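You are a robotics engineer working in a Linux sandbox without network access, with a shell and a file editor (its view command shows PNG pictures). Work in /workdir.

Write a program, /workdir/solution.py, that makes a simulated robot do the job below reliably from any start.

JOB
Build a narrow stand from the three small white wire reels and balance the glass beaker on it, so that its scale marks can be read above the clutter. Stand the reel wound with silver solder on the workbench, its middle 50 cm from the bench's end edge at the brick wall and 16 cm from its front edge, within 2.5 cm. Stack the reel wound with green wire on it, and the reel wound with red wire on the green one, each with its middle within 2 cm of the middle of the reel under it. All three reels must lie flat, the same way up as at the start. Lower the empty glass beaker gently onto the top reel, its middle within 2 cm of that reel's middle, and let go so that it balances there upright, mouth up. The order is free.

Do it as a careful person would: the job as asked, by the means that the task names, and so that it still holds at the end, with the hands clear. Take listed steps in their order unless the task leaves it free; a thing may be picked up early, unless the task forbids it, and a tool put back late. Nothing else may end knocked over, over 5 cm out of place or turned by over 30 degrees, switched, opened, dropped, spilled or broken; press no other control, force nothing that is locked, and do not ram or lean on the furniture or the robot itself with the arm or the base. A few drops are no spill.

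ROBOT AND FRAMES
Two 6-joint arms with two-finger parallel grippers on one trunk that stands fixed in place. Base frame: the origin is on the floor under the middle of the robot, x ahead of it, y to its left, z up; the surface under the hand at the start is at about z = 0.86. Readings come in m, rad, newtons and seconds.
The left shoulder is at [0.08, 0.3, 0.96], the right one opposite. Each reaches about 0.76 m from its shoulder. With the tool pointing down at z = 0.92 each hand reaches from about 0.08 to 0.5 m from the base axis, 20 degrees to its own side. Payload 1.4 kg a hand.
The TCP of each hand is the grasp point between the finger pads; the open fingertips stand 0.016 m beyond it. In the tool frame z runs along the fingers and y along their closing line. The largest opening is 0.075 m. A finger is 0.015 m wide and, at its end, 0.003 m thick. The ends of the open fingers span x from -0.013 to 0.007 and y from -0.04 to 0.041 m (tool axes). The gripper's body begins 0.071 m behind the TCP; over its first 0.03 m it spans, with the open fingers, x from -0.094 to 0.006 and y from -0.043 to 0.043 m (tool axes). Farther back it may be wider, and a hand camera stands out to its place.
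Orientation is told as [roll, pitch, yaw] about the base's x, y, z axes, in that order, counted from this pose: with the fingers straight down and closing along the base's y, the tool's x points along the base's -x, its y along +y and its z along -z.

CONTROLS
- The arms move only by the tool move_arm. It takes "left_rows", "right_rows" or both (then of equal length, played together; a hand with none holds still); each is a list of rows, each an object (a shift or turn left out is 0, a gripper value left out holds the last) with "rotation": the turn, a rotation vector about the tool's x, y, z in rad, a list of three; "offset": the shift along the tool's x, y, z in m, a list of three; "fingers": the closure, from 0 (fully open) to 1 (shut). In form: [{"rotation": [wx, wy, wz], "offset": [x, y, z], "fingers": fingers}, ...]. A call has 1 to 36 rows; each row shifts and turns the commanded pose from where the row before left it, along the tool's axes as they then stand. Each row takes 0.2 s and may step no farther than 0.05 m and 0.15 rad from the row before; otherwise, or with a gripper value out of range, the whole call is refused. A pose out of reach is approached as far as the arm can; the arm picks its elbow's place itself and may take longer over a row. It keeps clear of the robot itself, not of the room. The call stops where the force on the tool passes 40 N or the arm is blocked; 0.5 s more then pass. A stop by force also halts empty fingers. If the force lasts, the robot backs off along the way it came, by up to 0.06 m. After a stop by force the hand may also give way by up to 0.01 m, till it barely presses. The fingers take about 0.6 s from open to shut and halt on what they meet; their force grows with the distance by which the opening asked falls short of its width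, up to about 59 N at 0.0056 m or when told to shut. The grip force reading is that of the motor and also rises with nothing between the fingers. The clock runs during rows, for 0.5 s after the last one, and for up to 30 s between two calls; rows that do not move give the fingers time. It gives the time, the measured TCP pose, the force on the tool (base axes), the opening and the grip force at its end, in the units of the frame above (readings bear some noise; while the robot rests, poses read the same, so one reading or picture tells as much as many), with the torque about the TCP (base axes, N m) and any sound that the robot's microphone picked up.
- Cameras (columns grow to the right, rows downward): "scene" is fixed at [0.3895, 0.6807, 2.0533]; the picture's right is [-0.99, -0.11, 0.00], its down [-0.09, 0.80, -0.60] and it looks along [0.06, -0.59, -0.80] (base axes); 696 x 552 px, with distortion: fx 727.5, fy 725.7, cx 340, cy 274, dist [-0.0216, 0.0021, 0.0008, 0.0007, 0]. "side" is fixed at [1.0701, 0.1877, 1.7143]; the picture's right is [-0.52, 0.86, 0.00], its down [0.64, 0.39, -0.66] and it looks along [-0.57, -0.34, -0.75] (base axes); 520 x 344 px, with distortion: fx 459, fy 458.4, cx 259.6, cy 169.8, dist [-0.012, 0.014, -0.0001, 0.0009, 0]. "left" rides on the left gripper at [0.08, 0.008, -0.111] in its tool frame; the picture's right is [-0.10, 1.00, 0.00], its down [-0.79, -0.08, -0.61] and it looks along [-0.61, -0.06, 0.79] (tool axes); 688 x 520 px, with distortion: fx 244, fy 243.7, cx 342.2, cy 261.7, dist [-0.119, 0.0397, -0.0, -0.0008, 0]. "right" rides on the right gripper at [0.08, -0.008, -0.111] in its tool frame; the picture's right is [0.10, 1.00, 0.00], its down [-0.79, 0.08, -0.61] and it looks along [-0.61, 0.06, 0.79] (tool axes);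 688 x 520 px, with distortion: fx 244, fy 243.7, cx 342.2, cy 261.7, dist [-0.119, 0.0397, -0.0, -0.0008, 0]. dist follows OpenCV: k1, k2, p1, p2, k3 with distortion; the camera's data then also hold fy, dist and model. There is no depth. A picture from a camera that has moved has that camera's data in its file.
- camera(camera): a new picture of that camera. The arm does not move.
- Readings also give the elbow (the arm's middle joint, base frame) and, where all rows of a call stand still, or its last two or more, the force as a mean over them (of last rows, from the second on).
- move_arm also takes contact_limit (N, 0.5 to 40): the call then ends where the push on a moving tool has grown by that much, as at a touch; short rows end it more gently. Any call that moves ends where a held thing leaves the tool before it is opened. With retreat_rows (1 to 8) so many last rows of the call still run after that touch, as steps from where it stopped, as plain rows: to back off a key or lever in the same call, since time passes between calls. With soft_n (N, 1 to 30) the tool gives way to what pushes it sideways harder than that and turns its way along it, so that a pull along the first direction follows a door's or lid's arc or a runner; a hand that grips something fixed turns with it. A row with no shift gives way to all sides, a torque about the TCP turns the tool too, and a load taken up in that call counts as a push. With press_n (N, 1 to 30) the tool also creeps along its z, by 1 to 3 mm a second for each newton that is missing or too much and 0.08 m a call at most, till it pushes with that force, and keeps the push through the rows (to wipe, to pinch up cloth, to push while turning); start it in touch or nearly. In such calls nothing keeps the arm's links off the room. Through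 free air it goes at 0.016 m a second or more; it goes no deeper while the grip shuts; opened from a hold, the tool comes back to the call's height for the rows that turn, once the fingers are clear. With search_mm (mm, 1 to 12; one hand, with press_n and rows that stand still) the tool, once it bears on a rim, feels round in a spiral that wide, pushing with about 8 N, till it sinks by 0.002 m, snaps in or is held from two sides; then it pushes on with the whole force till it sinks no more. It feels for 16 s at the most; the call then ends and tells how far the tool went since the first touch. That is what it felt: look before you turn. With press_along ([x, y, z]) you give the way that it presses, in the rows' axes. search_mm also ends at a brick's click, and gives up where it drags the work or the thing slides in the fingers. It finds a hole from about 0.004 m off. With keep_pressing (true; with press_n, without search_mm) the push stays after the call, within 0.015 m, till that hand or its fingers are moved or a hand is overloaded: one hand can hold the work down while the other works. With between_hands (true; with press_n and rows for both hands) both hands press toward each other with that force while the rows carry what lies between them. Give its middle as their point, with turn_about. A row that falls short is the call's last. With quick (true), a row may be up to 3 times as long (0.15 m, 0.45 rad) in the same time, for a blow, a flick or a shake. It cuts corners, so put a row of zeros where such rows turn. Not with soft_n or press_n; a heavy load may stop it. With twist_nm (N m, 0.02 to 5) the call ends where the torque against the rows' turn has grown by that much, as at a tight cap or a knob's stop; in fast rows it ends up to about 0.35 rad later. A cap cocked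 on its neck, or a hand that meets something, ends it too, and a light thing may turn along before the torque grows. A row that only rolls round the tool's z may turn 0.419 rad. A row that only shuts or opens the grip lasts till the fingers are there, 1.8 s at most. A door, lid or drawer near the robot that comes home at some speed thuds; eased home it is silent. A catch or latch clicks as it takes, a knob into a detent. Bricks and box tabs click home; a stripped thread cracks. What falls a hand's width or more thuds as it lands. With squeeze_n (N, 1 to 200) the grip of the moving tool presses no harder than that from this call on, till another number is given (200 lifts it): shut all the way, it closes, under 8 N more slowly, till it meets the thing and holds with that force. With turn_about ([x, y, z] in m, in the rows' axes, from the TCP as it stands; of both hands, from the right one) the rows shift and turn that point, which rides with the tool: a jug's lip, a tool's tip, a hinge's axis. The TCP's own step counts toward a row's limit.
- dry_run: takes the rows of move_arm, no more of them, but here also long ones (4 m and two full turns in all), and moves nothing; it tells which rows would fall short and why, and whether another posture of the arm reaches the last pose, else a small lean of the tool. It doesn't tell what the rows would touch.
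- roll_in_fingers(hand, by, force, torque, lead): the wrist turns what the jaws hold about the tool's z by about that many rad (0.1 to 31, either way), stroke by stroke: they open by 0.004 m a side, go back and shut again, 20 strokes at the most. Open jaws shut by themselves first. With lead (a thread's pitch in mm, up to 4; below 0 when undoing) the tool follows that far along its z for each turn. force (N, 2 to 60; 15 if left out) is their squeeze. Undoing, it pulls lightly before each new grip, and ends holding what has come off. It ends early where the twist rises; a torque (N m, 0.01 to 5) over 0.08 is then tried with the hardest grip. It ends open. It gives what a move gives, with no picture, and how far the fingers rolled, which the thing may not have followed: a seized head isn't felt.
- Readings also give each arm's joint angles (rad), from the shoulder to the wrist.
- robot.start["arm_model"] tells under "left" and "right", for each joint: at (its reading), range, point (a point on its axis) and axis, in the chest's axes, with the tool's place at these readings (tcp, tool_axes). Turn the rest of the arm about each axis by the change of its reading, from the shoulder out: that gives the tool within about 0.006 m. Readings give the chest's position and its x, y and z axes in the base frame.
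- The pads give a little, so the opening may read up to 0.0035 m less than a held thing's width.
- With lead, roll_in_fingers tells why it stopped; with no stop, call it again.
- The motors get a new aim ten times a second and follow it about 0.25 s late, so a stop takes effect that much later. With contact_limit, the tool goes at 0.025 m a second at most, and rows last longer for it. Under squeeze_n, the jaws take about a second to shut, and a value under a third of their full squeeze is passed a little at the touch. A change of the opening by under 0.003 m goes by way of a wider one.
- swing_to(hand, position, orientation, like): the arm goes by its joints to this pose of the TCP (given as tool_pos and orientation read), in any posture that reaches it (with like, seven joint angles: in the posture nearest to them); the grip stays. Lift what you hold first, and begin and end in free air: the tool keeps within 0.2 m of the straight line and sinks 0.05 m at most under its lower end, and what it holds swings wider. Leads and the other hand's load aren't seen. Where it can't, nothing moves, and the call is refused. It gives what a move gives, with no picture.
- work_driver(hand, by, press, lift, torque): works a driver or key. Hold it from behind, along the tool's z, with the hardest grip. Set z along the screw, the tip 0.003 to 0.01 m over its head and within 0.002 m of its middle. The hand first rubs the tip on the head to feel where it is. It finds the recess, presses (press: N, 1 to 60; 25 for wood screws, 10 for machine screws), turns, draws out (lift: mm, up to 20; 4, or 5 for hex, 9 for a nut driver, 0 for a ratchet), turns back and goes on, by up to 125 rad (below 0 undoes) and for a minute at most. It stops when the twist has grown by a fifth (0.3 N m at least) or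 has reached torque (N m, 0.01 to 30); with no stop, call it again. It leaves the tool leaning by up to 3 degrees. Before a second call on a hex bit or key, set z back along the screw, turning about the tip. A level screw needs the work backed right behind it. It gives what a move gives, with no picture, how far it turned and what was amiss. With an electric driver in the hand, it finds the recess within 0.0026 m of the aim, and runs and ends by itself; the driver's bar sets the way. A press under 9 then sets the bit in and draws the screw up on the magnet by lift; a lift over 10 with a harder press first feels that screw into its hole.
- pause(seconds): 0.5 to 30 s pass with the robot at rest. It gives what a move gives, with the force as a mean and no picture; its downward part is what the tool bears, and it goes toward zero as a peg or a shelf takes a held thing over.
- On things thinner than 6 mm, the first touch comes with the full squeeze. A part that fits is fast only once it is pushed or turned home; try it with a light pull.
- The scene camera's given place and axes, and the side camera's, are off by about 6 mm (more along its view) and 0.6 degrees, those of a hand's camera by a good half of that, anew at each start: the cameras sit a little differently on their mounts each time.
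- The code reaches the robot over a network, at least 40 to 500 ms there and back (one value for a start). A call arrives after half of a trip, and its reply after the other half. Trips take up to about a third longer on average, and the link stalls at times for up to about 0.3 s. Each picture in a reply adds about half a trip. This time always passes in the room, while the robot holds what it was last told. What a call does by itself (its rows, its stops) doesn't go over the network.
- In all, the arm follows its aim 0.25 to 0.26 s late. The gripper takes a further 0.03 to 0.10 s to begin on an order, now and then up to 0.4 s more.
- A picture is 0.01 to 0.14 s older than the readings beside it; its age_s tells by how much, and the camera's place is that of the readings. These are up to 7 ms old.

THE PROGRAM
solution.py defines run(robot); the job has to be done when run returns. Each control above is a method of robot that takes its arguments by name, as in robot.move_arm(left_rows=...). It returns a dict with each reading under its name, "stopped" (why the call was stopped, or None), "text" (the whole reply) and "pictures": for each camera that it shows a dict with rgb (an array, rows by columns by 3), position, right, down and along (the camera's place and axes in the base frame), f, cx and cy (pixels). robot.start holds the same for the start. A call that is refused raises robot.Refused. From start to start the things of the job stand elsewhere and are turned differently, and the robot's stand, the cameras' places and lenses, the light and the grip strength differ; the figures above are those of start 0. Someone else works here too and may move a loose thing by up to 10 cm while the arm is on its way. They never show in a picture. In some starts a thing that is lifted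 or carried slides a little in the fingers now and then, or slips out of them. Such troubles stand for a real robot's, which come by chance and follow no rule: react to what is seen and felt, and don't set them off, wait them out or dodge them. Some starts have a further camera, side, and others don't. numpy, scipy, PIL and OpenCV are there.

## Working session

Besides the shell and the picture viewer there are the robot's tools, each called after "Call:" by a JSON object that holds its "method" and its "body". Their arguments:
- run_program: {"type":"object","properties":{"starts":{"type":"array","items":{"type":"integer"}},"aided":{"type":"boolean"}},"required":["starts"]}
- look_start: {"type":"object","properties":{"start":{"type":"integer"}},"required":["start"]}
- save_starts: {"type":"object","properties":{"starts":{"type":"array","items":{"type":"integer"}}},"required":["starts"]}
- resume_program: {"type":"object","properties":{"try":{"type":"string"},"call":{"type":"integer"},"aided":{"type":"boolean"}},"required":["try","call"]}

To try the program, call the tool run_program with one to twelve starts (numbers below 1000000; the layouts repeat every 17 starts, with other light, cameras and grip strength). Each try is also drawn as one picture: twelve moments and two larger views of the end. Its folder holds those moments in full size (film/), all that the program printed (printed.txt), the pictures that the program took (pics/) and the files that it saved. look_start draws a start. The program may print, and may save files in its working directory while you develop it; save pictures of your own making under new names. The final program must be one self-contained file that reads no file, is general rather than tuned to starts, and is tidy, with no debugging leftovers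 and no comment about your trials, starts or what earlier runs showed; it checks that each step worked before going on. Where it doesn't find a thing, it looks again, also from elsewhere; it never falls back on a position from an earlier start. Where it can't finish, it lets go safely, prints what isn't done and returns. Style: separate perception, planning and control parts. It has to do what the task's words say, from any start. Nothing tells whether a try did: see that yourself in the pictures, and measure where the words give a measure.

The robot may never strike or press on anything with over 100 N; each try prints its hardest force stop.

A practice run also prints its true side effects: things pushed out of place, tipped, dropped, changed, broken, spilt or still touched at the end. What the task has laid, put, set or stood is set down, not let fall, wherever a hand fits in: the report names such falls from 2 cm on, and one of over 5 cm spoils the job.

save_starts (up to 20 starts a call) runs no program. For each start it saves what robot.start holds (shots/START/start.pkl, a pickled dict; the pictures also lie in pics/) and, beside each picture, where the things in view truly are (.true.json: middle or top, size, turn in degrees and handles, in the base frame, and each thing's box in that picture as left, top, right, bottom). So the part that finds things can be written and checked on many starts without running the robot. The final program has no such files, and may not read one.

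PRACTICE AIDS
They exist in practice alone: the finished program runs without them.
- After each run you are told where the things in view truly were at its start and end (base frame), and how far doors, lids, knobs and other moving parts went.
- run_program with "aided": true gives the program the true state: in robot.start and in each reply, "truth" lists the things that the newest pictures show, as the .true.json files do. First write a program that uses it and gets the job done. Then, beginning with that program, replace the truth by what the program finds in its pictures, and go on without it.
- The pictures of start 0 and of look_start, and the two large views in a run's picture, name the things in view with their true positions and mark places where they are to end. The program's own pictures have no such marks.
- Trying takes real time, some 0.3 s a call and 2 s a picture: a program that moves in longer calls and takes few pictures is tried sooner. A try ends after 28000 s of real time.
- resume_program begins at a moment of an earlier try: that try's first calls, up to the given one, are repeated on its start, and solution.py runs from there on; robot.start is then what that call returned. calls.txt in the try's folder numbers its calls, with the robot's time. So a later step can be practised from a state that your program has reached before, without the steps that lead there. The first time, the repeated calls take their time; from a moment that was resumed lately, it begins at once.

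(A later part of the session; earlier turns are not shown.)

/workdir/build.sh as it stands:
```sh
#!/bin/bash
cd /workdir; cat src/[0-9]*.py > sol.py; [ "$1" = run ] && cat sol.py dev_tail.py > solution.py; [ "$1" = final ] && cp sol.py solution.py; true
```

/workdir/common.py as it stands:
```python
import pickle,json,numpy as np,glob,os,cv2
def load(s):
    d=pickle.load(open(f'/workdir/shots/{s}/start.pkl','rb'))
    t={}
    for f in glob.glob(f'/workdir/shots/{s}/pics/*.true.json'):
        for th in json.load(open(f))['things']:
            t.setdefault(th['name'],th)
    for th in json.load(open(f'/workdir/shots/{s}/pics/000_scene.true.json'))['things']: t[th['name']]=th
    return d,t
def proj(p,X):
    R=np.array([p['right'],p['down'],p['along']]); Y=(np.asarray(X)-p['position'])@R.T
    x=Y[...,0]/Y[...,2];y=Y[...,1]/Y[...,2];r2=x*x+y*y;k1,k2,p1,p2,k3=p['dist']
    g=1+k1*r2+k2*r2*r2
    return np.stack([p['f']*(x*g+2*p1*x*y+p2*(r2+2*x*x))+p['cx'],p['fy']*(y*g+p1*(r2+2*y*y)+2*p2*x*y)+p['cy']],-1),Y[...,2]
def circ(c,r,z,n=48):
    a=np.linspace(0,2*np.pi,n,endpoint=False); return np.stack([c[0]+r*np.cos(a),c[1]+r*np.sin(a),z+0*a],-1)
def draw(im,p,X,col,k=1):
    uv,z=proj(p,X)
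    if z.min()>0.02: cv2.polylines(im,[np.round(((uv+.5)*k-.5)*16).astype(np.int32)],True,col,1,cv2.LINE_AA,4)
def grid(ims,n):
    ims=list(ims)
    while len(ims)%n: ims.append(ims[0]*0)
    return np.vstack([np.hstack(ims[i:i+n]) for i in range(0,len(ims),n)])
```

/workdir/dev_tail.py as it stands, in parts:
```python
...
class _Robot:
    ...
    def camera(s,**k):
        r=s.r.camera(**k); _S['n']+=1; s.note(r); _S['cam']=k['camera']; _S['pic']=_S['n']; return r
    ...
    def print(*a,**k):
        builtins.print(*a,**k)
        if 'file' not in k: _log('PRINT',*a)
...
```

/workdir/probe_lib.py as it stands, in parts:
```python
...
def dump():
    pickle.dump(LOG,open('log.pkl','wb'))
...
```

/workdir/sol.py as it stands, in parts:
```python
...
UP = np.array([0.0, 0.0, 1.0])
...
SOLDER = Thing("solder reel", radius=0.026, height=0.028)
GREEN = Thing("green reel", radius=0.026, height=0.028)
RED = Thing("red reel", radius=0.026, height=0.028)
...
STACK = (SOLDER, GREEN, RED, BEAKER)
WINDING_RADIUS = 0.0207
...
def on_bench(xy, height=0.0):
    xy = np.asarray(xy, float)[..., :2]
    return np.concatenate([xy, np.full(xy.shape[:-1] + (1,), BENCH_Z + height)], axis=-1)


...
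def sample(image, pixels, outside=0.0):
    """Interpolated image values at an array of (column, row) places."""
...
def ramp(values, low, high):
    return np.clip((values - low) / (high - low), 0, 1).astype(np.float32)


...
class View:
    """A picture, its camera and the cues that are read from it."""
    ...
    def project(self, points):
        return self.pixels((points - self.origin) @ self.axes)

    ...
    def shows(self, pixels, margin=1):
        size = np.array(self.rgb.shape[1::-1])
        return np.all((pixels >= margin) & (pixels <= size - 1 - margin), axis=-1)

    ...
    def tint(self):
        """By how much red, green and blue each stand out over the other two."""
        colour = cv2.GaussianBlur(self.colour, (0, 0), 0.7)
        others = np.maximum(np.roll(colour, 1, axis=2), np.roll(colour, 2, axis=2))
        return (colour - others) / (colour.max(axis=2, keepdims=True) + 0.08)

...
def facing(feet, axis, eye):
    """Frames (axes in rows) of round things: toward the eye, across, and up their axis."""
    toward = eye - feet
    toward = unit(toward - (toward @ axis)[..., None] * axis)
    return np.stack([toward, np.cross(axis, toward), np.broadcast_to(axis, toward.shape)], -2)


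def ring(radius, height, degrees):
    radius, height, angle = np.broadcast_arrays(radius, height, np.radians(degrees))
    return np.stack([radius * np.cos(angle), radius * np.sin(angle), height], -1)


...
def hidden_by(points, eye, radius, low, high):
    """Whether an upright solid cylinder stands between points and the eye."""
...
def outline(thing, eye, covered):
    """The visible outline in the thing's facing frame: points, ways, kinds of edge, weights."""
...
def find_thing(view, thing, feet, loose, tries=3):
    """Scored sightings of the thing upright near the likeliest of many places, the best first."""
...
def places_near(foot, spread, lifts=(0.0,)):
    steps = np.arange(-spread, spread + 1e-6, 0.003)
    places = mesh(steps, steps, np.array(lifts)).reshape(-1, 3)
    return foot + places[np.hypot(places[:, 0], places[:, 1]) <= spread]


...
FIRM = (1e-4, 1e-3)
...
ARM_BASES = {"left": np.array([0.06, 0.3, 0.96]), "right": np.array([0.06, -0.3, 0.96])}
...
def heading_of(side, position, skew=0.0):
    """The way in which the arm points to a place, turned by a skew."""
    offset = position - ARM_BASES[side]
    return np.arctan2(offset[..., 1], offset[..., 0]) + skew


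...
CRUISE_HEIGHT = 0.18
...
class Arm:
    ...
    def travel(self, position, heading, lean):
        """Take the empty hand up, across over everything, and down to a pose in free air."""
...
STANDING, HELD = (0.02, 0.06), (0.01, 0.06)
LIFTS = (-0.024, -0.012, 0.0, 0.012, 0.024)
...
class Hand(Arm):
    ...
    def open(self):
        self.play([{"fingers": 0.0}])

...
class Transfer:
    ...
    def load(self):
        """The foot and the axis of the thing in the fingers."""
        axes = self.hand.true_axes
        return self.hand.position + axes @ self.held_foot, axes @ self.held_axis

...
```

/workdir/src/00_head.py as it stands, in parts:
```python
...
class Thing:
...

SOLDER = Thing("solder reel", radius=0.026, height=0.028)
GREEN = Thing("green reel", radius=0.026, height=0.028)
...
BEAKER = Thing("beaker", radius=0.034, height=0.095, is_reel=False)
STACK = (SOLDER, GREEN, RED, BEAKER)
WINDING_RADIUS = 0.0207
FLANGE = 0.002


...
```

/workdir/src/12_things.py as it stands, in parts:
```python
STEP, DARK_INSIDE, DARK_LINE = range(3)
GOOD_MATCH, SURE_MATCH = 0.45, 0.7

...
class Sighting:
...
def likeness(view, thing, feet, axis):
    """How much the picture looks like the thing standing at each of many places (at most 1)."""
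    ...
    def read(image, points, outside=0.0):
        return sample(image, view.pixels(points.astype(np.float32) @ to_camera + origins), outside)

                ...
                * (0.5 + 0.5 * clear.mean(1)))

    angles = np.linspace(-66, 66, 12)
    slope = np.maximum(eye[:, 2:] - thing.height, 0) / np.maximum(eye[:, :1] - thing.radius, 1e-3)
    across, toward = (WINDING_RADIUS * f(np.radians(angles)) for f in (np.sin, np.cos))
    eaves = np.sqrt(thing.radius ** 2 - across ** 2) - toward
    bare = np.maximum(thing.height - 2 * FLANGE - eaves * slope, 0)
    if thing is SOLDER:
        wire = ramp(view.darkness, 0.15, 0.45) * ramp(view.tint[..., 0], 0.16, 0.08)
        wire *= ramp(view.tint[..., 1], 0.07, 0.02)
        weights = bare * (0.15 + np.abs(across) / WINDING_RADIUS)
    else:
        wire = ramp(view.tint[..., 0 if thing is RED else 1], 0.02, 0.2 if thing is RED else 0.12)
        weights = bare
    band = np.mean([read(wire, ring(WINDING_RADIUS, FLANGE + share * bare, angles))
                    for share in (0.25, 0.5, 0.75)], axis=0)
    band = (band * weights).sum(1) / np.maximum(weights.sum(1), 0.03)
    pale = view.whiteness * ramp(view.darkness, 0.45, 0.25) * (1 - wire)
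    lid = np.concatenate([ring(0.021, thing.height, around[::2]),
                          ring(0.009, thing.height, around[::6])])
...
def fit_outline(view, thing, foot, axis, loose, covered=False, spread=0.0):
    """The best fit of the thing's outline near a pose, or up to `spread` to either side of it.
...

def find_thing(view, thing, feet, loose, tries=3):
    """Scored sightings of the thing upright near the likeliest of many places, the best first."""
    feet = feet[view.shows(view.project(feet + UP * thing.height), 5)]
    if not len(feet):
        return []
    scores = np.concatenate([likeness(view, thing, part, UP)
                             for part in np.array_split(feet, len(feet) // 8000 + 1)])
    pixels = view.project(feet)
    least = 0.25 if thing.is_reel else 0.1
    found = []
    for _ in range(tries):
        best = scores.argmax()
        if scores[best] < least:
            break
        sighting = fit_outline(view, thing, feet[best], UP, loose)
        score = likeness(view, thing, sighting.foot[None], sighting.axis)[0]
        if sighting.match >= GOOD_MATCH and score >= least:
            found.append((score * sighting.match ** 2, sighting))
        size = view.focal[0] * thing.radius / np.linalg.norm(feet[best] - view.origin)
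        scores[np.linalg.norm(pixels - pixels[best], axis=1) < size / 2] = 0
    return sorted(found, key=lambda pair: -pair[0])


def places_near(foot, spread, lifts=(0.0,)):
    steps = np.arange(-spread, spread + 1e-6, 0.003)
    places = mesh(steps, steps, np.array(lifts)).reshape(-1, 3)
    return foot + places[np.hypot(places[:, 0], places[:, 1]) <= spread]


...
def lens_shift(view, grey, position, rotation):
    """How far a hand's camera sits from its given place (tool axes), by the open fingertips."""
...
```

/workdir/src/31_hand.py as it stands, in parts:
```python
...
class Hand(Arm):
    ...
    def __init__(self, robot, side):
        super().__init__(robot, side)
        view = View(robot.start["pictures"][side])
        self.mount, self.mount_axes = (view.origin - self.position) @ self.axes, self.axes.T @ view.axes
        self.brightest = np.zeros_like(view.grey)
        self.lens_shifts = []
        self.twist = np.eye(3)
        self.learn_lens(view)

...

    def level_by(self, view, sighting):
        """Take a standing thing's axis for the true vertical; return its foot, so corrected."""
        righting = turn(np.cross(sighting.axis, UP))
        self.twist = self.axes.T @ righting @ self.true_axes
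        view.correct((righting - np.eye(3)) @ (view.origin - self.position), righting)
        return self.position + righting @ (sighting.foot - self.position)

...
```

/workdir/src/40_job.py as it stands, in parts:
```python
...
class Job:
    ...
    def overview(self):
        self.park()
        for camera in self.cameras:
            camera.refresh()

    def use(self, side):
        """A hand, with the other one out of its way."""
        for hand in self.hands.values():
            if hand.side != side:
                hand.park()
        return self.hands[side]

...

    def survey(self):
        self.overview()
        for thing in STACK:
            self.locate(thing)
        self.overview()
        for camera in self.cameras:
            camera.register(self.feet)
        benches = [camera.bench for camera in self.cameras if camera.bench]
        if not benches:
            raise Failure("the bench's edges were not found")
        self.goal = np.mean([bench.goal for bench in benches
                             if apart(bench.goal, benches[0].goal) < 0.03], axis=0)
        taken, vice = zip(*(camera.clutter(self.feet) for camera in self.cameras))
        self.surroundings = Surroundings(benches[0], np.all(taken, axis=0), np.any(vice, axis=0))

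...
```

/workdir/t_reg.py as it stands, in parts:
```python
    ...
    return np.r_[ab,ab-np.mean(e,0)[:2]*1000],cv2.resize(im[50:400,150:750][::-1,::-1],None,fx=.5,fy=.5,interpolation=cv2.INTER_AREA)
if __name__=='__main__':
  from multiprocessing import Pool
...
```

```bash
cd /workdir && cut -c1-170 runs/007_start7/log.txt; ls runs/007_start7/pics | grep png | tr '\n' ' '; ls runs
```

```text
[0 0]    lens None
[0 0]    lens None
[0 0] >overview
[1 3]   mv l 7 [395.9, 300.1, 1046.3] lead [1.8, -0.4, 3.7] [-0.1, -1.1, -0.0] F [2.1, -0.9, -0.2] w 75.1
[2 4]   mv l 5 [301.3, 300.3, 1054.7] lead [0.5, -0.7, -1.0] [-0.0, -0.4, 0.0] F [1.4, -1.2, 2.8] w 75.1
[3 7]   mv r 8 [201.3, -519.6, 1047.8] lead [0.4, 1.1, 2.2] [-0.3, -0.6, 0.3] F [1.4, -1.0, 1.9] w 75.1
[4 9]   mv r 8 [299.3, -298.0, 1050.9] lead [1.1, -0.9, 1.3] [-0.2, -0.7, -0.0] F [0.8, 0.4, 2.3] w 75.1
[6 9] >locate solder reel
[7 14]   mv r 6 [460.1, -304.2, 1037.5] lead [1.5, -1.2, -6.2] [0.1, 0.5, -0.1] F [0.1, 0.3, 1.8] w 75.1
[8 14]    lens None
[8 14]    fit sol m0.82 d [17.7, 1.9, -10.2] ax [-0.8, 1.4] err [9.3, -1.6, 13.8] z 0.0 tilt 0 
[8 14]    fit sol m0.26 d [-17.5, -2.0, 10.7] ax [1.6, -2.1] err [19.0, 27.6, -1.3] z 0.0 tilt 0 
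[8 14]    twist r [-1.0, 0.8, 1.0] foot [564.9, -311.4, 872.1]
[8 14] >locate green reel
[9 18]   mv r 4 [372.9, -300.5, 1021.7] lead [0.5, 0.8, 1.7] [0.3, -0.4, 0.3] F [2.3, -0.9, 1.9] w 75.1
[10 18]    lens None
[10 18]    fit gre m0.85 d [-0.2, 1.3, -0.2] ax [-0.6, -0.5] err [6.4, 3.9, 11.8] z 0.0 tilt 0 
[10 18]    fit gre m0.44 d [-3.7, -6.5, 4.4] ax [2.0, 2.4] err [-18.0, 5.1, 28.4] z 0.0 tilt 0 
[10 18]    fit gre m0.52 d [5.4, 9.8, -4.8] ax [0.4, 2.8] err [-3.0, 0.4, 19.2] z 0.0 tilt 0 
[10 18]    twist r [-0.7, 1.4, 0.7] foot [450.9, -301.4, 871.0]
[10 18] >locate red reel
[11 22]   mv r 3 [299.7, -298.7, 1047.8] lead [-0.1, -0.5, 3.1] [0.2, -0.5, 0.1] F [1.5, -0.3, 1.7] w 75.1
[12 24]   mv l 7 [351.9, 121.3, 1033.7] lead [-0.5, -3.1, -4.7] [0.2, 0.3, -0.8] F [-0.2, 0.8, 2.5] w 75.1
[13 24]    lens None
[14 28]   mv l 7 [300.6, 296.3, 1043.7] lead [-0.9, 1.2, 1.2] [-0.3, 0.1, -0.1] F [0.8, -0.7, 0.5] w 75.1
[15 29]   mv r 4 [381.2, -380.2, 1035.6] lead [1.1, -0.9, -2.5] [0.3, 0.3, -0.2] F [0.0, 0.5, 1.5] w 75.1
[16 29]    lens None
[16 29]    fit red m0.85 d [23.1, 1.5, -12.1] ax [0.6, 1.0] err [125.1, -379.5, 11.9] z 0.0 tilt 0 
[16 29]    twist r [-1.5, 1.1, 1.4] foot [562.8, -311.7, 875.0]
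[17 32]   mv r 5 [480.5, -311.2, 1031.9] lead [2.8, 0.7, -5.0] [0.0, 0.7, 0.2] F [0.6, -0.6, 2.2] w 75.1
[18 32]    lens None
[18 32]    fit red m0.82 d [17.1, -1.0, -12.6] ax [0.2, -0.7] err [127.9, -372.7, 11.4] z 0.0 tilt 0 
[18 32]    twist r [-1.0, 0.9, 1.0] foot [564.5, -309.6, 871.6]
[18 32] >locate beaker
[19 37]   mv r 6 [304.0, -300.5, 1048.2] lead [-2.2, 1.1, -3.3] [-0.0, 0.6, 0.3] F [1.9, -0.6, 1.8] w 75.1
[20 40]   mv l 9 [463.0, 53.3, 1038.7] lead [-0.1, -2.7, -7.5] [0.2, 0.7, -0.7] F [0.5, -0.3, 1.5] w 75.1
[21 40]    lens None
[21 40]    fit bea m0.80 d [-11.3, 8.0, 8.2] ax [1.3, -0.2] err [2.4, -4.7, -3.8] z 0.0 tilt 0 
[21 40]    fit bea m0.42 d [-4.8, 1.2, 2.9] ax [-2.9, 3.9] err [39.0, -38.6, -21.1] z 0.0 tilt 0 
[21 40]    fit bea m0.72 d [-5.6, 2.3, 20.2] ax [1.0, -0.0] err [2.1, -4.5, -3.8] z 0.0 tilt 0 
[21 40]    twist l [-0.4, -1.2, 0.4] foot [554.6, -6.3, 858.5]
[21 40] >overview
[22 44]   mv l 9 [303.2, 298.1, 1044.3] lead [-3.0, -0.4, -2.2] [-0.1, 0.6, -0.4] F [2.5, -1.0, 3.0] w 75.1
[24 44] GOAL [505.3, -150.0, 860.0] [[502.9, -150.5], [507.8, -149.5]] true [ 0.5  -0.15]
[24 44] PRINT Not done: no hand can bring the solder reel to its place.
000_left.png 000_right.png 000_scene.png 000_side.png 006_scene.png 007_side.png 009_right.png 012_right.png 016_left.png 019_right.png 022_right.png 026_left.png 029_scene.png 030_side.png 003_start0
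004_start0
005_start13
005_start2
005_start3
005_start7
005_start9
007_start7
```

```bash
cd /workdir && cat > show.py <<'E'
import sys,glob,json,pickle
from common import *
from sol import *
T={t.name:t for t in STACK}
def pics_of(run):
    fs=sorted(f for f in glob.glob(run+'/pics/*.png') if not f.split('/')[-1].startswith('000'))
    calls=[int(l.split()[0].rstrip(':.')) for l in open(run+'/calls.txt') if 'camera' in l and l.split()[0].rstrip(':.').isdigit()]
    return dict(zip(calls,fs))
def view_of(f):
    j=json.load(open(f[:-4]+'.json')); j['rgb']=cv2.imread(f)[...,::-1]; return View(j)
def overlay(im,v,th,foot,axis,cov,k,col):
    F=facing(foot,axis,v.origin); pts=outline(th,F@(v.origin-foot),cov)[0]
    for p in v.project(foot+pts@F): cv2.circle(im,tuple(np.round(((p+.5)*k-.5)*16).astype(int)),12,col,-1,cv2.LINE_AA,4)
if __name__=='__main__':
    run=sys.argv[1]; P=pics_of(run); fits=pickle.load(open(run+'/fits.pkl','rb')); ims=[]
    crop=len(sys.argv)>3
    for n in eval(sys.argv[2]):
        v=view_of(P[n]); k=2 if crop else 1; im=cv2.resize(cv2.imread(P[n]),None,fx=k,fy=k,interpolation=cv2.INTER_CUBIC); c=None
        for f in fits:
            if f[0]==n:
                v.origin,v.axes=f[2],f[3]; overlay(im,v,T[f[4]],f[9],f[10],f[8],k,(255,0,255) if f[11]>.45 else (0,200,255))
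                if c is None: c=v.project(f[9]+UP*.014)*k
        if crop:
            c=np.array([688,520]) if c is None else c
            x,y=int(np.clip(c[0]-220,0,im.shape[1]-440)),int(np.clip(c[1]-300,0,im.shape[0]-520)); im=im[y:y+520,x:x+440].copy()
        else: im=cv2.resize(im,(688,520))
        cv2.putText(im,str(n),(5,20),0,.7,(0,0,255),2); ims.append(im)
    cv2.imwrite('pics/show.png',grid(ims,min(len(ims),4 if crop else 2)))
E
head -12 runs/007_start7/calls.txt | cut -c1-100; python3 show.py runs/007_start7 "[13,18]"
```

```text
1 2.6 s move_arm
2 4.5 s move_arm
3 7.0 s move_arm
4 9.4 s move_arm
5 9.6 s camera
6 9.9 s camera
7 14.2 s move_arm
8 14.3 s camera
9 18.1 s move_arm
10 18.3 s camera
11 22.2 s move_arm
12 24.5 s move_arm
```

View /workdir/pics/show.png

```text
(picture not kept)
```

```bash
cd /workdir && export OMP_NUM_THREADS=1 OPENBLAS_NUM_THREADS=1 && cat > t_col.py <<'E'
import sys,time,pickle
from common import *
from sol import *
N={'solder reel':SOLDER,'green wire reel':GREEN,'red wire reel':RED}
def band(view,thing,s):
    F=facing(s.foot,s.axis,view.origin); eye=F@(view.origin-s.foot)
    pts=ring(WINDING_RADIUS,np.linspace(.003,.025,23)[:,None],np.linspace(-60,60,21)).reshape(-1,3)
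    pts=pts[~hidden_by(pts,eye,thing.radius+.001,.026,.028)]
    if len(pts)<5: return None
    return sample(view.colour,view.project(s.foot+pts@F)).mean(0),len(pts)
out=[]
def do(s,c,pic,t):
    v=View(pic)
    for n,th in N.items():
        if n not in t: continue
        f=on_bench(t[n]['centre'])
        if not v.shows(v.project(f),15): continue
        fixed=c in('scene','side')
        r=find_thing(v,th,places_near(f,.04,(0,) if fixed else LIFTS),FIRM if fixed else STANDING,tries=2)
        if r:
            b=band(v,th,r[0][1])
            if b: out.append((s,c,fixed,th.name,b[0],b[1],r[0][1].match,r[0][0]))
for s in list(range(37))+list(range(1000,1020)):
    d,t=load(s)
    for c in ('scene','side'): do(s,c,d['pictures'][c],t)
for s in (2,3,7,9,13):
    L=pickle.load(open(f'runs/005_start{s}/log.pkl','rb'))
    for i,(tag,r) in enumerate(L):
        if tag.startswith('cam') and i in (13,15,19,23,27,56,60,64):
            for c,p in r['pictures'].items():
                if c in('left','right'): do(s,c,p,{x['name']:x for x in r['truth']})
pickle.dump(out,open('/tmp/col.pkl','wb'))
for fixed in (True,False):
    for th in (SOLDER,GREEN,RED):
        C=np.array([o[4] for o in out if o[2]==fixed and o[3]==th.name])
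        rg=(C[:,0]-C[:,1])/(C[:,0]+C[:,1]); rg2=(C[:,0]-C[:,1])/(1-C.mean(1))
        print(fixed,th.name,len(C),'rg',np.percentile(rg,[0,5,50,95,100]).round(2),'rg/dark',np.percentile(rg2,[0,5,50,95,100]).round(2),'grey',np.percentile(C.mean(1),[0,50,100]).round(2))
E
time python3 t_col.py
```

```text
True solder reel 95 rg [-0.01 -0.    0.01  0.03  0.05] rg/dark [-0.04 -0.01  0.02  0.06  0.1 ] grey [0.31 0.61 0.75]
True green reel 112 rg [-0.22 -0.2  -0.14 -0.04 -0.02] rg/dark [-0.2  -0.18 -0.11 -0.05 -0.03] grey [0.19 0.3  0.47]
True red reel 112 rg [0.04 0.14 0.27 0.41 0.47] rg/dark [0.14 0.17 0.31 0.41 0.52] grey [0.21 0.32 0.8 ]
False solder reel 35 rg [-0.    0.    0.01  0.04  0.06] rg/dark [-0.    0.    0.01  0.06  0.11] grey [0.2  0.41 0.57]
False green reel 18 rg [-0.3  -0.3  -0.26 -0.16 -0.14] rg/dark [-0.15 -0.13 -0.11 -0.09 -0.08] grey [0.13 0.17 0.23]
False red reel 11 rg [0.39 0.39 0.46 0.49 0.49] rg/dark [0.25 0.26 0.31 0.35 0.37] grey [0.19 0.22 0.24]
real	1m28.291s
user	1m25.818s
sys	0m1.954s
```

```bash
cd /workdir && export OMP_NUM_THREADS=1 OPENBLAS_NUM_THREADS=1 && python3 - <<'E'
s=open('src/12_things.py').read()
s=s.replace('''        weights = bare
''','''        wire *= ramp(view.darkness, 0.15, 0.4)
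        weights = bare
''')
s=s.replace('''ramp(view.tint[..., 0], 0.16, 0.08)''','''ramp(view.tint[..., 0], 0.3, 0.15)''')
a=s.index('def find_thing'); b=s.index('def places_near')
s=s[:a]+'''def reel_by_winding(view, sighting):
    """Which reel the colour of a sighted reel's winding tells."""
    frame = facing(sighting.foot, sighting.axis, view.origin)
    points = ring(WINDING_RADIUS, np.linspace(0.003, 0.025, 23)[:, None], np.linspace(-60, 60, 21))
    points = points.reshape(-1, 3)
    bare = ~hidden_by(points, frame @ (view.origin - sighting.foot), REEL_RADIUS + 0.001,
                      REEL_HEIGHT - FLANGE, REEL_HEIGHT)
    red, green, _ = bare @ sample(view.colour, view.project(sighting.foot + points @ frame))
    redness = (red - green) / max(red + green, 1e-6)
    return RED if redness > 0.13 else GREEN if redness < -0.04 else SOLDER


def find_thing(view, thing, feet, loose, tries=3):
    """Scored sightings of the thing upright near the likeliest of many places, the best first."""
    feet = feet[view.shows(view.project(feet + UP * thing.height), 5)]
    if not len(feet):
        return []
    scores = np.concatenate([likeness(view, thing, part, UP)
                             for part in np.array_split(feet, len(feet) // 8000 + 1)])
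    pixels = view.project(feet)
    found = []
    for _ in range(tries):
        best = scores.argmax()
        if scores[best] < LEAST_LIKENESS:
            break
        sighting = fit_outline(view, thing, feet[best], UP, loose)
        score = likeness(view, thing, sighting.foot[None], sighting.axis)[0]
        if (sighting.match >= GOOD_MATCH and score >= LEAST_LIKENESS
                and (thing is BEAKER or thing is reel_by_winding(view, sighting))):
            found.append((score * sighting.match ** 2, sighting))
        size = view.focal[0] * thing.radius / np.linalg.norm(feet[best] - view.origin)
        scores[np.linalg.norm(pixels - pixels[best], axis=1) < size / 2] = 0
    return sorted(found, key=lambda pair: -pair[0])


'''+s[b:]
s=s.replace("GOOD_MATCH, SURE_MATCH = 0.45, 0.7","LEAST_LIKENESS, GOOD_MATCH, SURE_MATCH = 0.1, 0.45, 0.7")
open('src/12_things.py','w').write(s)
s=open('src/00_head.py').read()
s=s.replace('SOLDER = Thing(','REEL_RADIUS, REEL_HEIGHT, WINDING_RADIUS, FLANGE = 0.026, 0.028, 0.0207, 0.002\nSOLDER = Thing(').replace('radius=0.026, height=0.028','REEL_RADIUS, REEL_HEIGHT').replace('WINDING_RADIUS = 0.0207\nFLANGE = 0.002\n','')
open('src/00_head.py','w').write(s)
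s=open('src/31_hand.py').read()
a=s.index('        self.brightest = np.zeros_like'); b=s.index('    def level_by')
s=s[:a]+'''        self.lens, self.twist = self.mount, np.eye(3)

    @property
    def true_axes(self):
        return self.axes @ self.twist

    def look(self):
        view = View(self.robot.camera(camera=self.side)["pictures"][self.side])
        self.axes = view.axes @ self.mount_axes.T
        self.position = view.origin - self.axes @ self.mount
        view.origin = self.position + self.true_axes @ self.lens
        view.axes = self.true_axes @ self.mount_axes
        return view

    def learn_lens(self):
        """Look at the open fingertips against the white bench till both stand out."""
        brightest = 0.0
        for out, share in ((0.35, 0.9), (0.38, 0.6), (0.32, 0.3), (0.4, 1.0)):
            place = on_bench([out, share * ARM_BASES[self.side][1]], CRUISE_HEIGHT - 0.02)
            self.travel(place, heading_of(self.side, place), np.radians(10))
            view = self.look()
            brightest = np.maximum(brightest, view.grey)
            shift = lens_shift(view, brightest, self.position, self.true_axes)
            if shift is not None:
                self.lens = self.lens + shift
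                return

'''+s[b:]
open('src/31_hand.py','w').write(s)
s=open('src/40_job.py').read()
s=s.replace('''    def survey(self):
        self.overview()
''','''    def survey(self):
        self.overview()
        for side in self.hands:
            self.use(side).learn_lens()
''')
open('src/40_job.py','w').write(s)
E
./build.sh run; cat > /tmp/a.py <<'E'
import sys; sys.path.insert(0,'/workdir')
from show import *
P=pics_of('runs/007_start7')
for n,th,f in [(13,RED,[.436,.065]),(18,RED,[.558,-.314]),(18,SOLDER,[.558,-.314]),(13,SOLDER,[.436,.065])]:
    print(n,th.name,[(round(float(a),2),b.foot.round(3),round(b.match,2)) for a,b in find_thing(view_of(P[n]),th,places_near(on_bench(f),.12,LIFTS),STANDING)])
E
python3 /tmp/a.py
```

```text
13 red reel [(0.41, array([0.441, 0.059, 0.854]), 0.85)]
18 red reel []
18 solder reel [(0.28, array([ 0.567, -0.313,  0.873]), 0.81)]
13 solder reel []
```

Call:
{"method": "run_program", "body": {"starts": [7], "aided": true}}

```text
start 7: the program ran to its end; ended at 239 s after 192 calls; force stops 0; side effects: none; picture: runs/008_start7/film.png
truly, at the start (base frame, m): solder reel middle [0.558, -0.314, 0.874], turned 177.0 degrees; workbench right end top [0.53, -0.32, 0.86], turned -90.0 degrees; green wire reel middle [0.446, -0.304, 0.874], turned 42.0 degrees; red wire reel middle [0.436, 0.065, 0.874], turned 111.0 degrees; lab beaker middle [0.548, -0.001, 0.907], turned -35.0 degrees; vice screw bar middle [0.22, -0.52, 0.906], turned to 0.0 degrees (shut 0.0, open 200.0); vice jaw middle [0.295, -0.52, 0.93], slid to 0.0 (shut 0.0, open 0.08); control cable middle [0.667, 0.323, 0.863]; hook down button middle [0.642, 0.42, 0.903], slid to -0.0 (shut 0.0, open 0.003); hook up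 button middle [0.642, 0.45, 0.903], slid to -0.0 (shut 0.0, open 0.003); speed dial middle [0.677, 0.425, 0.907], turned to -0.0 degrees (shut -60.0, open 60.0); connector box middle [0.702, 0.241, 0.88], turned -85.0 degrees; crane controller middle [0.658, 0.472, 0.88], turned -90.0 degrees; swing right button middle [0.642, 0.494, 0.903], slid to -0.0 (shut 0.0, open 0.003); driver board middle [0.722, 0.269, 0.87], turned -90.0 degrees; solder coil middle [0.723, 0.245, 0.917], turned -118.0 degrees
truly, at the end (base frame, m): solder reel middle [0.502, -0.158, 0.874], turned -148.0 degrees; workbench right end top [0.53, -0.32, 0.86], turned -90.0 degrees; green wire reel middle [0.503, -0.157, 0.902], turned 61.0 degrees; red wire reel middle [0.506, -0.158, 0.93], turned 83.0 degrees; lab beaker middle [0.508, -0.155, 0.991], turned -34.0 degrees; vice jaw middle [0.295, -0.52, 0.93], slid to 0.0 (shut 0.0, open 0.08); vice screw bar middle [0.22, -0.52, 0.906], turned to 0.0 degrees (shut 0.0, open 200.0); parts scale tare button middle [0.629, -0.415, 0.879], slid to -0.0 (shut 0.0, open 0.002); hook down button middle [0.642, 0.42, 0.903], slid to -0.0 (shut 0.0, open 0.003); hook up button middle [0.642, 0.45, 0.903], slid to -0.0 (shut 0.0, open 0.003); control cable middle [0.667, 0.323, 0.863]; swing right button middle [0.642, 0.494, 0.903], slid to -0.0 (shut 0.0, open 0.003); speed dial middle [0.677, 0.425, 0.907], turned to -0.0 degrees (shut -60.0, open 60.0); cell tester middle [0.665, -0.195, 0.871], turned -90.0 degrees; test button middle [0.685, -0.222, 0.884], slid to -0.0 (shut 0.0, open 0.003); crane controller middle [0.658, 0.472, 0.88], turned -90.0 degrees
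truly, parts that move: vice screw bar turns from 0 (shut) to 200 (open) degrees: 0 at the start, 0 to 0 on the way, 0 at the end; vice jaw slides from 0 (shut) to 80 (open) mm: 0 at the start, 0 to 0 on the way, 0 at the end; hook down button slides from 0 (shut) to 3 (open) mm: -0 at the start, -0 to -0 on the way, -0 at the end; hook up button slides from 0 (shut) to 3 (open) mm: -0 at the start, -0 to -0 on the way, -0 at the end; speed dial turns from -60 (shut) to 60 (open) degrees: -0 at the start, -0 to -0 on the way, -0 at the end; swing right button slides from 0 (shut) to 3 (open) mm: -0 at the start, -0 to -0 on the way, -0 at the end; swing left button slides from 0 (shut) to 3 (open) mm: -0 at the start, -0 to -0 on the way, -0 at the end; parts scale tare button slides from 0 (shut) to 2 (open) mm: -0 at the start, -0 to -0 on the way, -0 at the end
Trying again: the solder reel is no longer where it was.
calls 192 time 239.4 cpu 39
```

```bash
cd /workdir && grep -v "twist" runs/008_start7/log.txt | sed -e 's/ F \[[^]]*\]//' -e 's/, /,/g' | awk '/lens/{print} /GOAL/{p=1} p' | cut -c1-130 | awk '/PLAN green/{exit} {print}'
```

```text
[8 11]    lens [-2.4,-2.4,-3.2]
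[12 17]    lens [-0.3,-2.6,6.0]
[26 46] GOAL [506.8,-153.5,860.0] [[504.2,-154.7],[509.3,-152.4]] true [ 0.5  -0.15]
[26 46] PLAN solder reel right 33.0 [0.0,0.0] [569.4,-315.0,860.0] [506.8,-153.5,860.0] 0.23
[26 46] >close_in
[27 52]   mv r 6 [490.7,-310.5,1039.9] lead [0.1,-2.2,-6.0] [0.1,0.5,-0.1] w 75.1
[28 52]    fit sol m0.83 d [22.4,2.3,-18.2] ax [0.9,-0.5] err [8.8,0.4,5.8] z 0.0 tilt 0 
[28 52]    fit sol m0.20 d [-27.3,-6.1,24.9] ax [1.6,-1.1] err [-4.9,27.9,12.9] z 0.0 tilt 0 
[28 52]    fit sol m0.31 d [5.7,4.1,3.3] ax [-6.4,1.6] err [-19.9,-3.8,27.3] z 0.0 tilt 0 
[29 54]   mv r 5 [537.9,-314.9,968.3] lead [0.9,-1.4,-1.5] [-0.4,0.4,-0.1] w 75.1
[30 54]    fit sol m0.84 d [-3.1,1.1,-2.7] ax [-0.5,-0.3] err [8.5,-0.0,4.3] z 0.0 tilt 0 
[31 56]   mv r 3 [561.6,-315.5,924.2] lead [-0.8,-0.7,-5.9] [-0.4,0.4,0.0] w 75.1
[32 56]    fit sol m0.12 d [2.0,-2.6,-0.2] ax [-0.8,-1.3] err [38.6,73.7,3.9] z 0.0 tilt 0 
[32 56] >put_back
[32 56] >withdraw
[32 56] PRINT Trying again: the solder reel is no longer where it was.
[32 56] >overview
[33 59]   mv r 6 [561.4,-315.3,1030.6] lead [-0.6,-0.9,13.1] [0.1,-1.4,-0.1] w 75.1
[34 61]   mv r 8 [301.8,-298.0,1061.5] lead [-2.4,-2.9,1.6] [0.1,0.2,0.0] w 75.1
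[36 61] >locate solder reel
[37 66]   mv r 6 [453.9,-379.6,1035.0] lead [-0.8,-1.8,-3.4] [0.2,0.3,-0.4] w 75.1
[38 66]    fit sol m0.75 d [22.8,1.0,-17.3] ax [-0.3,0.3] err [9.7,-5.2,6.7] z 0.0 tilt 0 
[38 66]    fit sol m0.17 d [5.3,-2.7,-3.3] ax [-1.0,-1.2] err [-4.8,24.2,20.7] z 0.0 tilt 0 
[38 66]    fit sol m0.19 d [-19.4,3.3,20.0] ax [-0.9,1.1] err [-35.5,-23.9,44.0] z 0.0 tilt 0 
[38 66] PLAN solder reel right 40.0 [0.0,0.0] [537.7,-395.4,860.0] [506.8,-153.5,860.0] 0.27
[38 66] >close_in
[39 69]   mv r 2 [459.0,-380.4,1029.6] lead [-1.4,-1.0,-3.3] [-0.0,0.3,-0.2] w 75.1
[40 69]    fit sol m0.77 d [20.5,1.5,-16.9] ax [0.1,-0.1] err [7.2,-3.9,7.1] z 0.0 tilt 0 
[40 69]    fit sol m0.18 d [-3.2,-0.1,2.0] ax [0.8,-1.4] err [-16.5,27.5,26.0] z 0.0 tilt 0 
[40 69]    fit sol m0.17 d [-7.7,1.0,2.4] ax [0.2,0.5] err [-24.0,-25.4,26.4] z 0.0 tilt 0 
[41 72]   mv r 4 [501.3,-388.1,969.7] lead [4.2,-1.0,-0.1] [-0.3,-0.4,0.2] w 75.1
[42 72]    fit sol m0.87 d [-0.5,1.7,-1.6] ax [-0.2,0.2] err [7.1,-2.3,5.8] z 0.0 tilt 0 
[43 74]   mv r 3 [531.8,-392.8,922.1] lead [2.4,0.1,-0.8] [-0.5,-0.4,0.3] w 75.1
[44 74]    fit sol m0.95 d [-1.2,-0.2,0.0] ax [-0.8,0.5] err [5.5,-2.2,5.7] z 0.0 tilt 0 
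[45 76]   mv r 2 [535.9,-392.0,891.1] lead [-0.5,-0.2,-5.4] [-0.2,0.3,0.1] w 75.1
[46 77]   mv r 1 [533.8,-392.3,886.3] lead [-0.6,-0.6,-5.1] [0.1,0.5,0.2] w 75.1
[47 77]    fit sol m0.95 d [-0.3,-0.5,0.5] ax [-0.0,0.1] err [4.4,-2.2,6.1] z 0.0 tilt 0 
[47 77] >take
[48 79]   mv r 1 [533.8,-392.7,886.2] lead [-0.6,-0.2,-5.0] [0.2,0.5,0.1] w 51.9
[49 79]    fit sol m0.93 d [0.1,0.6,0.1] ax [0.1,0.1] err [4.3,-2.9,6.1] z 0.0 tilt 0 
[49 79] >convey
[50 81]   mv r 2 [532.8,-393.6,897.3] lead [4.9,-1.9,4.0] [0.2,-0.9,-0.2] w 51.9
[51 82]   mv r 1 [538.0,-394.8,904.6] lead [5.8,-2.6,6.1] [0.1,-1.4,-0.0] w 51.9
[52 82]    fit sol m0.88 d [-0.0,0.1,0.1] ax [0.7,-0.4] err [4.3,-4.1,7.6] z 17.0 tilt 1 
[53 85]   mv r 7 [539.7,-337.0,901.1] lead [4.4,-0.5,11.2] [-0.2,-2.2,0.3] w 51.9
[54 85]    fit sol m0.83 d [0.3,-0.1,-0.1] ax [1.2,-0.6] err [5.0,-0.1,7.7] z 13.0 tilt 1 
[55 88]   mv r 8 [536.3,-254.9,905.9] lead [6.2,-0.5,11.8] [0.1,-2.2,0.1] w 51.9
[56 88]    fit sol m0.88 d [0.0,0.1,-0.1] ax [0.6,-0.2] err [5.4,1.9,6.6] z 19.0 tilt 1 
[57 90]   mv r 7 [500.8,-176.2,908.3] lead [2.9,0.5,10.0] [0.4,-2.1,0.1] w 51.9
[58 90]    fit sol m0.88 d [0.2,0.1,-0.0] ax [0.2,-0.2] err [5.3,4.8,6.8] z 21.0 tilt 1 
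[59 92]   mv r 2 [504.6,-156.2,914.1] lead [4.6,3.1,2.6] [0.3,-1.1,0.2] w 51.9
[60 93]   mv r 1 [506.5,-154.4,904.8] lead [5.5,4.2,4.7] [0.5,-1.3,0.2] w 51.9
[61 93]    fit sol m0.84 d [-0.1,-0.0,0.1] ax [0.3,-0.4] err [4.5,5.5,6.6] z 18.0 tilt 1 
[61 93] >line_up
[61 93] >touch_down
[62 95]   mv r 1 [508.5,-153.8,906.0] lead [3.5,3.6,0.5] [0.4,-0.8,0.3] w 51.9
[63 96]   mv r 1 [508.0,-153.0,903.8] lead [2.8,2.5,-0.3] [0.2,-0.6,0.2] w 51.9
[64 97]   mv r 1 [507.6,-153.5,901.5] lead [2.4,1.9,-1.0] [-0.0,-0.5,0.2] w 51.9
[65 98]   mv r 1 [506.6,-153.8,897.8] lead [3.0,1.6,-0.3] [0.2,-0.8,0.3] w 51.9
[66 99]   mv r 1 [507.3,-154.2,893.5] lead [2.9,1.7,1.0] [0.4,-0.8,0.2] w 51.9
[67 100]   mv r 1 [506.6,-154.3,890.7] lead [3.5,1.9,0.8] [0.5,-0.8,0.4] w 51.9
[68 101]   mv r 1 [506.3,-154.2,886.8] lead [4.5,2.0,1.7] [0.6,-1.1,0.3] w 51.9
[69 102]   mv r 1 [509.7,-153.3,887.0] lead [2.0,1.2,-1.5] [0.3,-0.4,0.3] w 51.9
[70 103]   mv r 1 [509.8,-153.6,886.8] lead [-0.6,0.7,-4.3] [-0.0,0.3,0.4] w 51.9
[71 104]   mv r 1 [506.8,-154.4,887.0] lead [2.4,1.5,3.5] [0.3,-0.7,0.3] w 51.9
[71 104] >withdraw
[72 106]   mv r 1 [506.9,-154.4,887.0] lead [2.3,1.5,3.5] [0.2,-0.6,0.3] w 74.8
[73 107]   mv r 2 [503.9,-155.1,917.5] lead [0.6,0.6,8.0] [0.4,-1.0,0.3] w 74.8
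[74 108]   mv r 4 [478.4,-162.7,970.2] lead [0.5,-0.4,9.8] [0.5,-1.0,-0.1] w 74.8
```

```bash
cd /workdir && grep -v "twist" runs/008_start7/log.txt | sed -e 's/ F \[[^]]*\]//' -e 's/, /,/g' | cut -c1-130 > /tmp/l.txt; awk '/PLAN green/{p=1} /PLAN beaker/{exit} p' /tmp/l.txt | awk '/line_up/{p=1} /touch_down/{p=0} p'; awk '/PLAN beaker/{p=1} p' /tmp/l.txt
```

```text
[99 136] >line_up
[100 136]    fit sol m0.94 d [-0.9,1.0,0.5] ax [0.3,-0.6] err [3.9,5.4,6.2] z 0.0 tilt 0 
[100 136]    fit gre m0.89 d [-0.0,-0.0,0.0] ax [-0.2,0.6] err [4.9,5.3,6.3] z 48.0 tilt 1 
[101 138]   mv r 1 [508.0,-152.3,930.8] lead [-0.0,-0.2,-4.1] [-0.1,-0.1,0.0] w 51.6
[102 139]   mv r 1 [505.3,-153.0,924.9] lead [1.0,-0.1,-3.8] [0.1,-0.2,-0.2] w 51.6
[103 139]    fit sol m0.94 d [0.3,-0.8,-0.0] ax [-0.2,-0.2] err [4.5,4.0,6.2] z 0.0 tilt 0 
[103 139]    fit gre m0.87 d [-0.0,-0.0,0.0] ax [0.3,0.4] err [5.2,3.7,6.1] z 40.0 tilt 0 
[140 183] >line_up
[141 183]    fit gre m0.93 d [-0.5,-1.3,-2.1] ax [0.5,0.2] err [3.2,2.2,8.0] z 28.0 tilt 0 
[141 183]    fit red m0.88 d [0.1,0.0,-0.0] ax [-0.3,-0.3] err [5.6,3.4,7.9] z 78.0 tilt 1 
[142 185]   mv r 1 [507.7,-155.4,958.3] lead [0.8,0.6,-1.9] [-0.1,-0.3,-0.1] w 51.0
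[143 186]   mv r 1 [506.9,-154.7,954.3] lead [1.1,1.3,-1.7] [-0.2,-0.5,0.1] w 51.0
[144 186]    fit gre m0.93 d [-0.5,1.1,-0.4] ax [-0.1,0.1] err [3.3,3.6,7.6] z 28.0 tilt 0 
[144 186]    fit red m0.86 d [0.1,0.1,-0.0] ax [0.2,-0.1] err [5.4,4.2,7.2] z 69.0 tilt 0 
[154 198] PLAN beaker right 52.0 [-15.0,0.0] [553.1,-5.0,860.0] [506.8,-153.5,944.0] 0.72
[154 198] >close_in
[155 201]   mv r 5 [474.1,-26.6,1044.6] lead [-0.0,-0.8,-5.5] [-0.6,0.2,-0.5] w 74.8
[156 201]    fit bea m0.72 d [-11.2,-2.3,7.1] ax [1.6,-0.3] err [-1.0,7.7,7.1] z 0.0 tilt 0 
[156 201]    fit bea m0.49 d [-20.1,-8.8,23.3] ax [-0.3,-0.4] err [-1.0,7.1,35.3] z 0.0 tilt 0 
[156 201]    fit bea m0.43 d [-29.4,-11.8,22.5] ax [-0.1,-1.2] err [-1.3,7.2,46.5] z 0.0 tilt 0 
[157 204]   mv r 4 [494.8,-12.0,969.8] lead [-1.3,-0.8,-0.2] [-0.6,-0.4,0.2] w 74.8
[158 204]    fit bea m0.73 d [-2.2,0.5,0.8] ax [0.4,-0.1] err [1.6,7.3,9.8] z 0.0 tilt 0 
[159 206]   mv r 2 [496.5,-11.3,937.1] lead [-0.9,0.4,-6.1] [-0.4,0.2,0.4] w 74.8
[160 206]    fit bea m0.67 d [-0.8,-0.8,0.4] ax [-1.4,-0.9] err [1.5,6.4,10.6] z 0.0 tilt 0 
[161 207]   mv r 1 [495.1,-11.5,931.6] lead [-1.7,-0.2,-7.1] [-0.2,0.5,0.2] w 74.8
[162 207]    fit bea m0.62 d [1.1,-1.3,-0.1] ax [0.1,0.0] err [1.0,4.1,9.0] z 0.0 tilt 0 
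[163 209]   mv r 1 [494.9,-12.6,929.4] lead [-1.0,-0.9,-6.2] [-0.2,0.5,-0.0] w 74.8
[164 209]    fit bea m0.65 d [0.5,-0.2,0.1] ax [-0.7,-0.1] err [1.6,3.9,9.2] z 0.0 tilt 0 
[165 210]   mv r 2 [518.0,-7.0,927.0] lead [0.1,-0.1,-3.6] [-0.5,0.4,0.1] w 74.8
[166 210]    fit bea m0.69 d [-2.0,-1.0,0.5] ax [1.8,0.9] err [-1.1,2.7,9.0] z 0.0 tilt 0 
[167 212]   mv r 2 [548.1,2.2,931.4] lead [-0.1,-0.3,-3.6] [-0.5,0.5,0.1] w 74.8
[168 212]    fit bea m0.76 d [0.3,-0.7,0.1] ax [0.5,0.3] err [0.9,2.9,10.2] z 0.0 tilt 0 
[168 212] >take
[169 214]   mv r 1 [548.0,2.2,931.5] lead [-0.0,-0.3,-3.7] [-0.4,0.4,0.2] w 68.7
[170 214]    fit bea m0.75 d [0.2,0.3,-0.0] ax [0.1,-0.1] err [1.3,3.3,10.3] z 0.0 tilt 0 
[170 214] >convey
[171 216]   mv r 2 [548.0,-7.4,936.1] lead [3.8,2.1,11.6] [0.7,-1.5,-0.1] w 68.4
[172 217]   mv r 1 [553.6,-4.1,949.2] lead [3.0,1.5,14.6] [1.0,-2.0,-0.2] w 68.4
[173 217]    fit bea m0.57 d [0.4,0.5,-0.2] ax [-1.5,-1.5] err [2.6,3.2,11.5] z 16.0 tilt 1 
[174 219]   mv r 6 [552.9,-45.8,950.6] lead [1.7,1.4,15.9] [1.0,-2.4,0.1] w 68.4
[175 219]    fit bea m0.53 d [0.1,-0.5,0.1] ax [-2.1,-1.3] err [3.7,3.6,11.2] z 18.0 tilt 1 
[176 222]   mv r 5 [552.7,-45.2,1035.1] lead [0.0,1.2,16.3] [1.1,-2.3,0.3] w 68.4
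[177 222]    fit bea m0.53 d [6.3,4.4,-3.6] ax [-3.4,-4.4] err [8.8,8.6,8.3] z 102.0 tilt 1 
[178 224]   mv r 6 [504.9,-128.1,1043.6] lead [-0.2,0.2,11.6] [0.8,-2.1,-0.1] w 68.4
[179 224]    fit bea m0.56 d [-7.1,-3.1,3.6] ax [-1.6,-3.3] err [4.5,1.8,11.2] z 111.0 tilt 1 
[180 226]   mv r 2 [504.3,-154.1,1036.0] lead [0.9,0.1,11.2] [0.8,-2.3,-0.3] w 68.4
[181 226]    fit bea m0.65 d [2.9,1.4,1.0] ax [-0.5,-0.6] err [6.6,2.2,11.3] z 104.0 tilt 1 
[181 226] >line_up
[182 226]    fit red m0.93 d [7.1,-2.9,-1.3] ax [-1.6,0.2] err [8.8,1.6,8.9] z 56.0 tilt 0 
[182 226]    fit bea m0.64 d [0.1,0.1,0.0] ax [1.1,-0.9] err [4.9,2.4,11.4] z 104.0 tilt 1 
[183 228]   mv r 1 [506.0,-157.1,1026.0] lead [1.8,-0.5,10.5] [0.3,-2.3,-0.0] w 68.4
[184 228]    fit red m0.93 d [-0.2,-0.4,0.4] ax [-0.3,0.1] err [5.4,1.6,9.1] z 56.0 tilt 0 
[184 228]    fit bea m0.63 d [-0.2,-0.1,-0.1] ax [0.4,-0.8] err [5.1,2.1,11.3] z 94.0 tilt 1 
[184 228] >touch_down
[185 230]   mv r 1 [506.3,-157.2,1024.1] lead [1.5,-0.4,9.4] [0.2,-2.2,-0.0] w 68.4
[186 231]   mv r 1 [506.2,-156.7,1022.4] lead [2.3,-0.4,8.1] [0.1,-2.0,0.0] w 68.4
[187 232]   mv r 1 [507.4,-157.4,1022.2] lead [1.9,0.3,5.3] [-0.0,-1.6,-0.0] w 68.4
[188 233]   mv r 1 [506.6,-157.8,1024.9] lead [2.7,0.7,10.6] [0.2,-1.9,-0.1] w 68.4
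[188 233] >withdraw
[189 234]   mv r 1 [507.5,-157.3,1026.7] lead [1.8,0.2,8.8] [0.1,-1.6,0.0] w 75.1
[190 236]   mv r 4 [460.2,-171.7,1034.1] lead [-3.3,-2.2,1.4] [-0.3,-0.5,-0.1] w 75.1
[191 237]   mv r 2 [448.0,-176.4,1067.4] lead [-0.9,-1.3,5.7] [-0.3,-0.6,-0.4] w 75.1
[192 239]   mv r 6 [302.6,-301.8,1056.3] lead [-3.5,0.5,-0.6] [0.2,0.1,0.1] w 75.1
```

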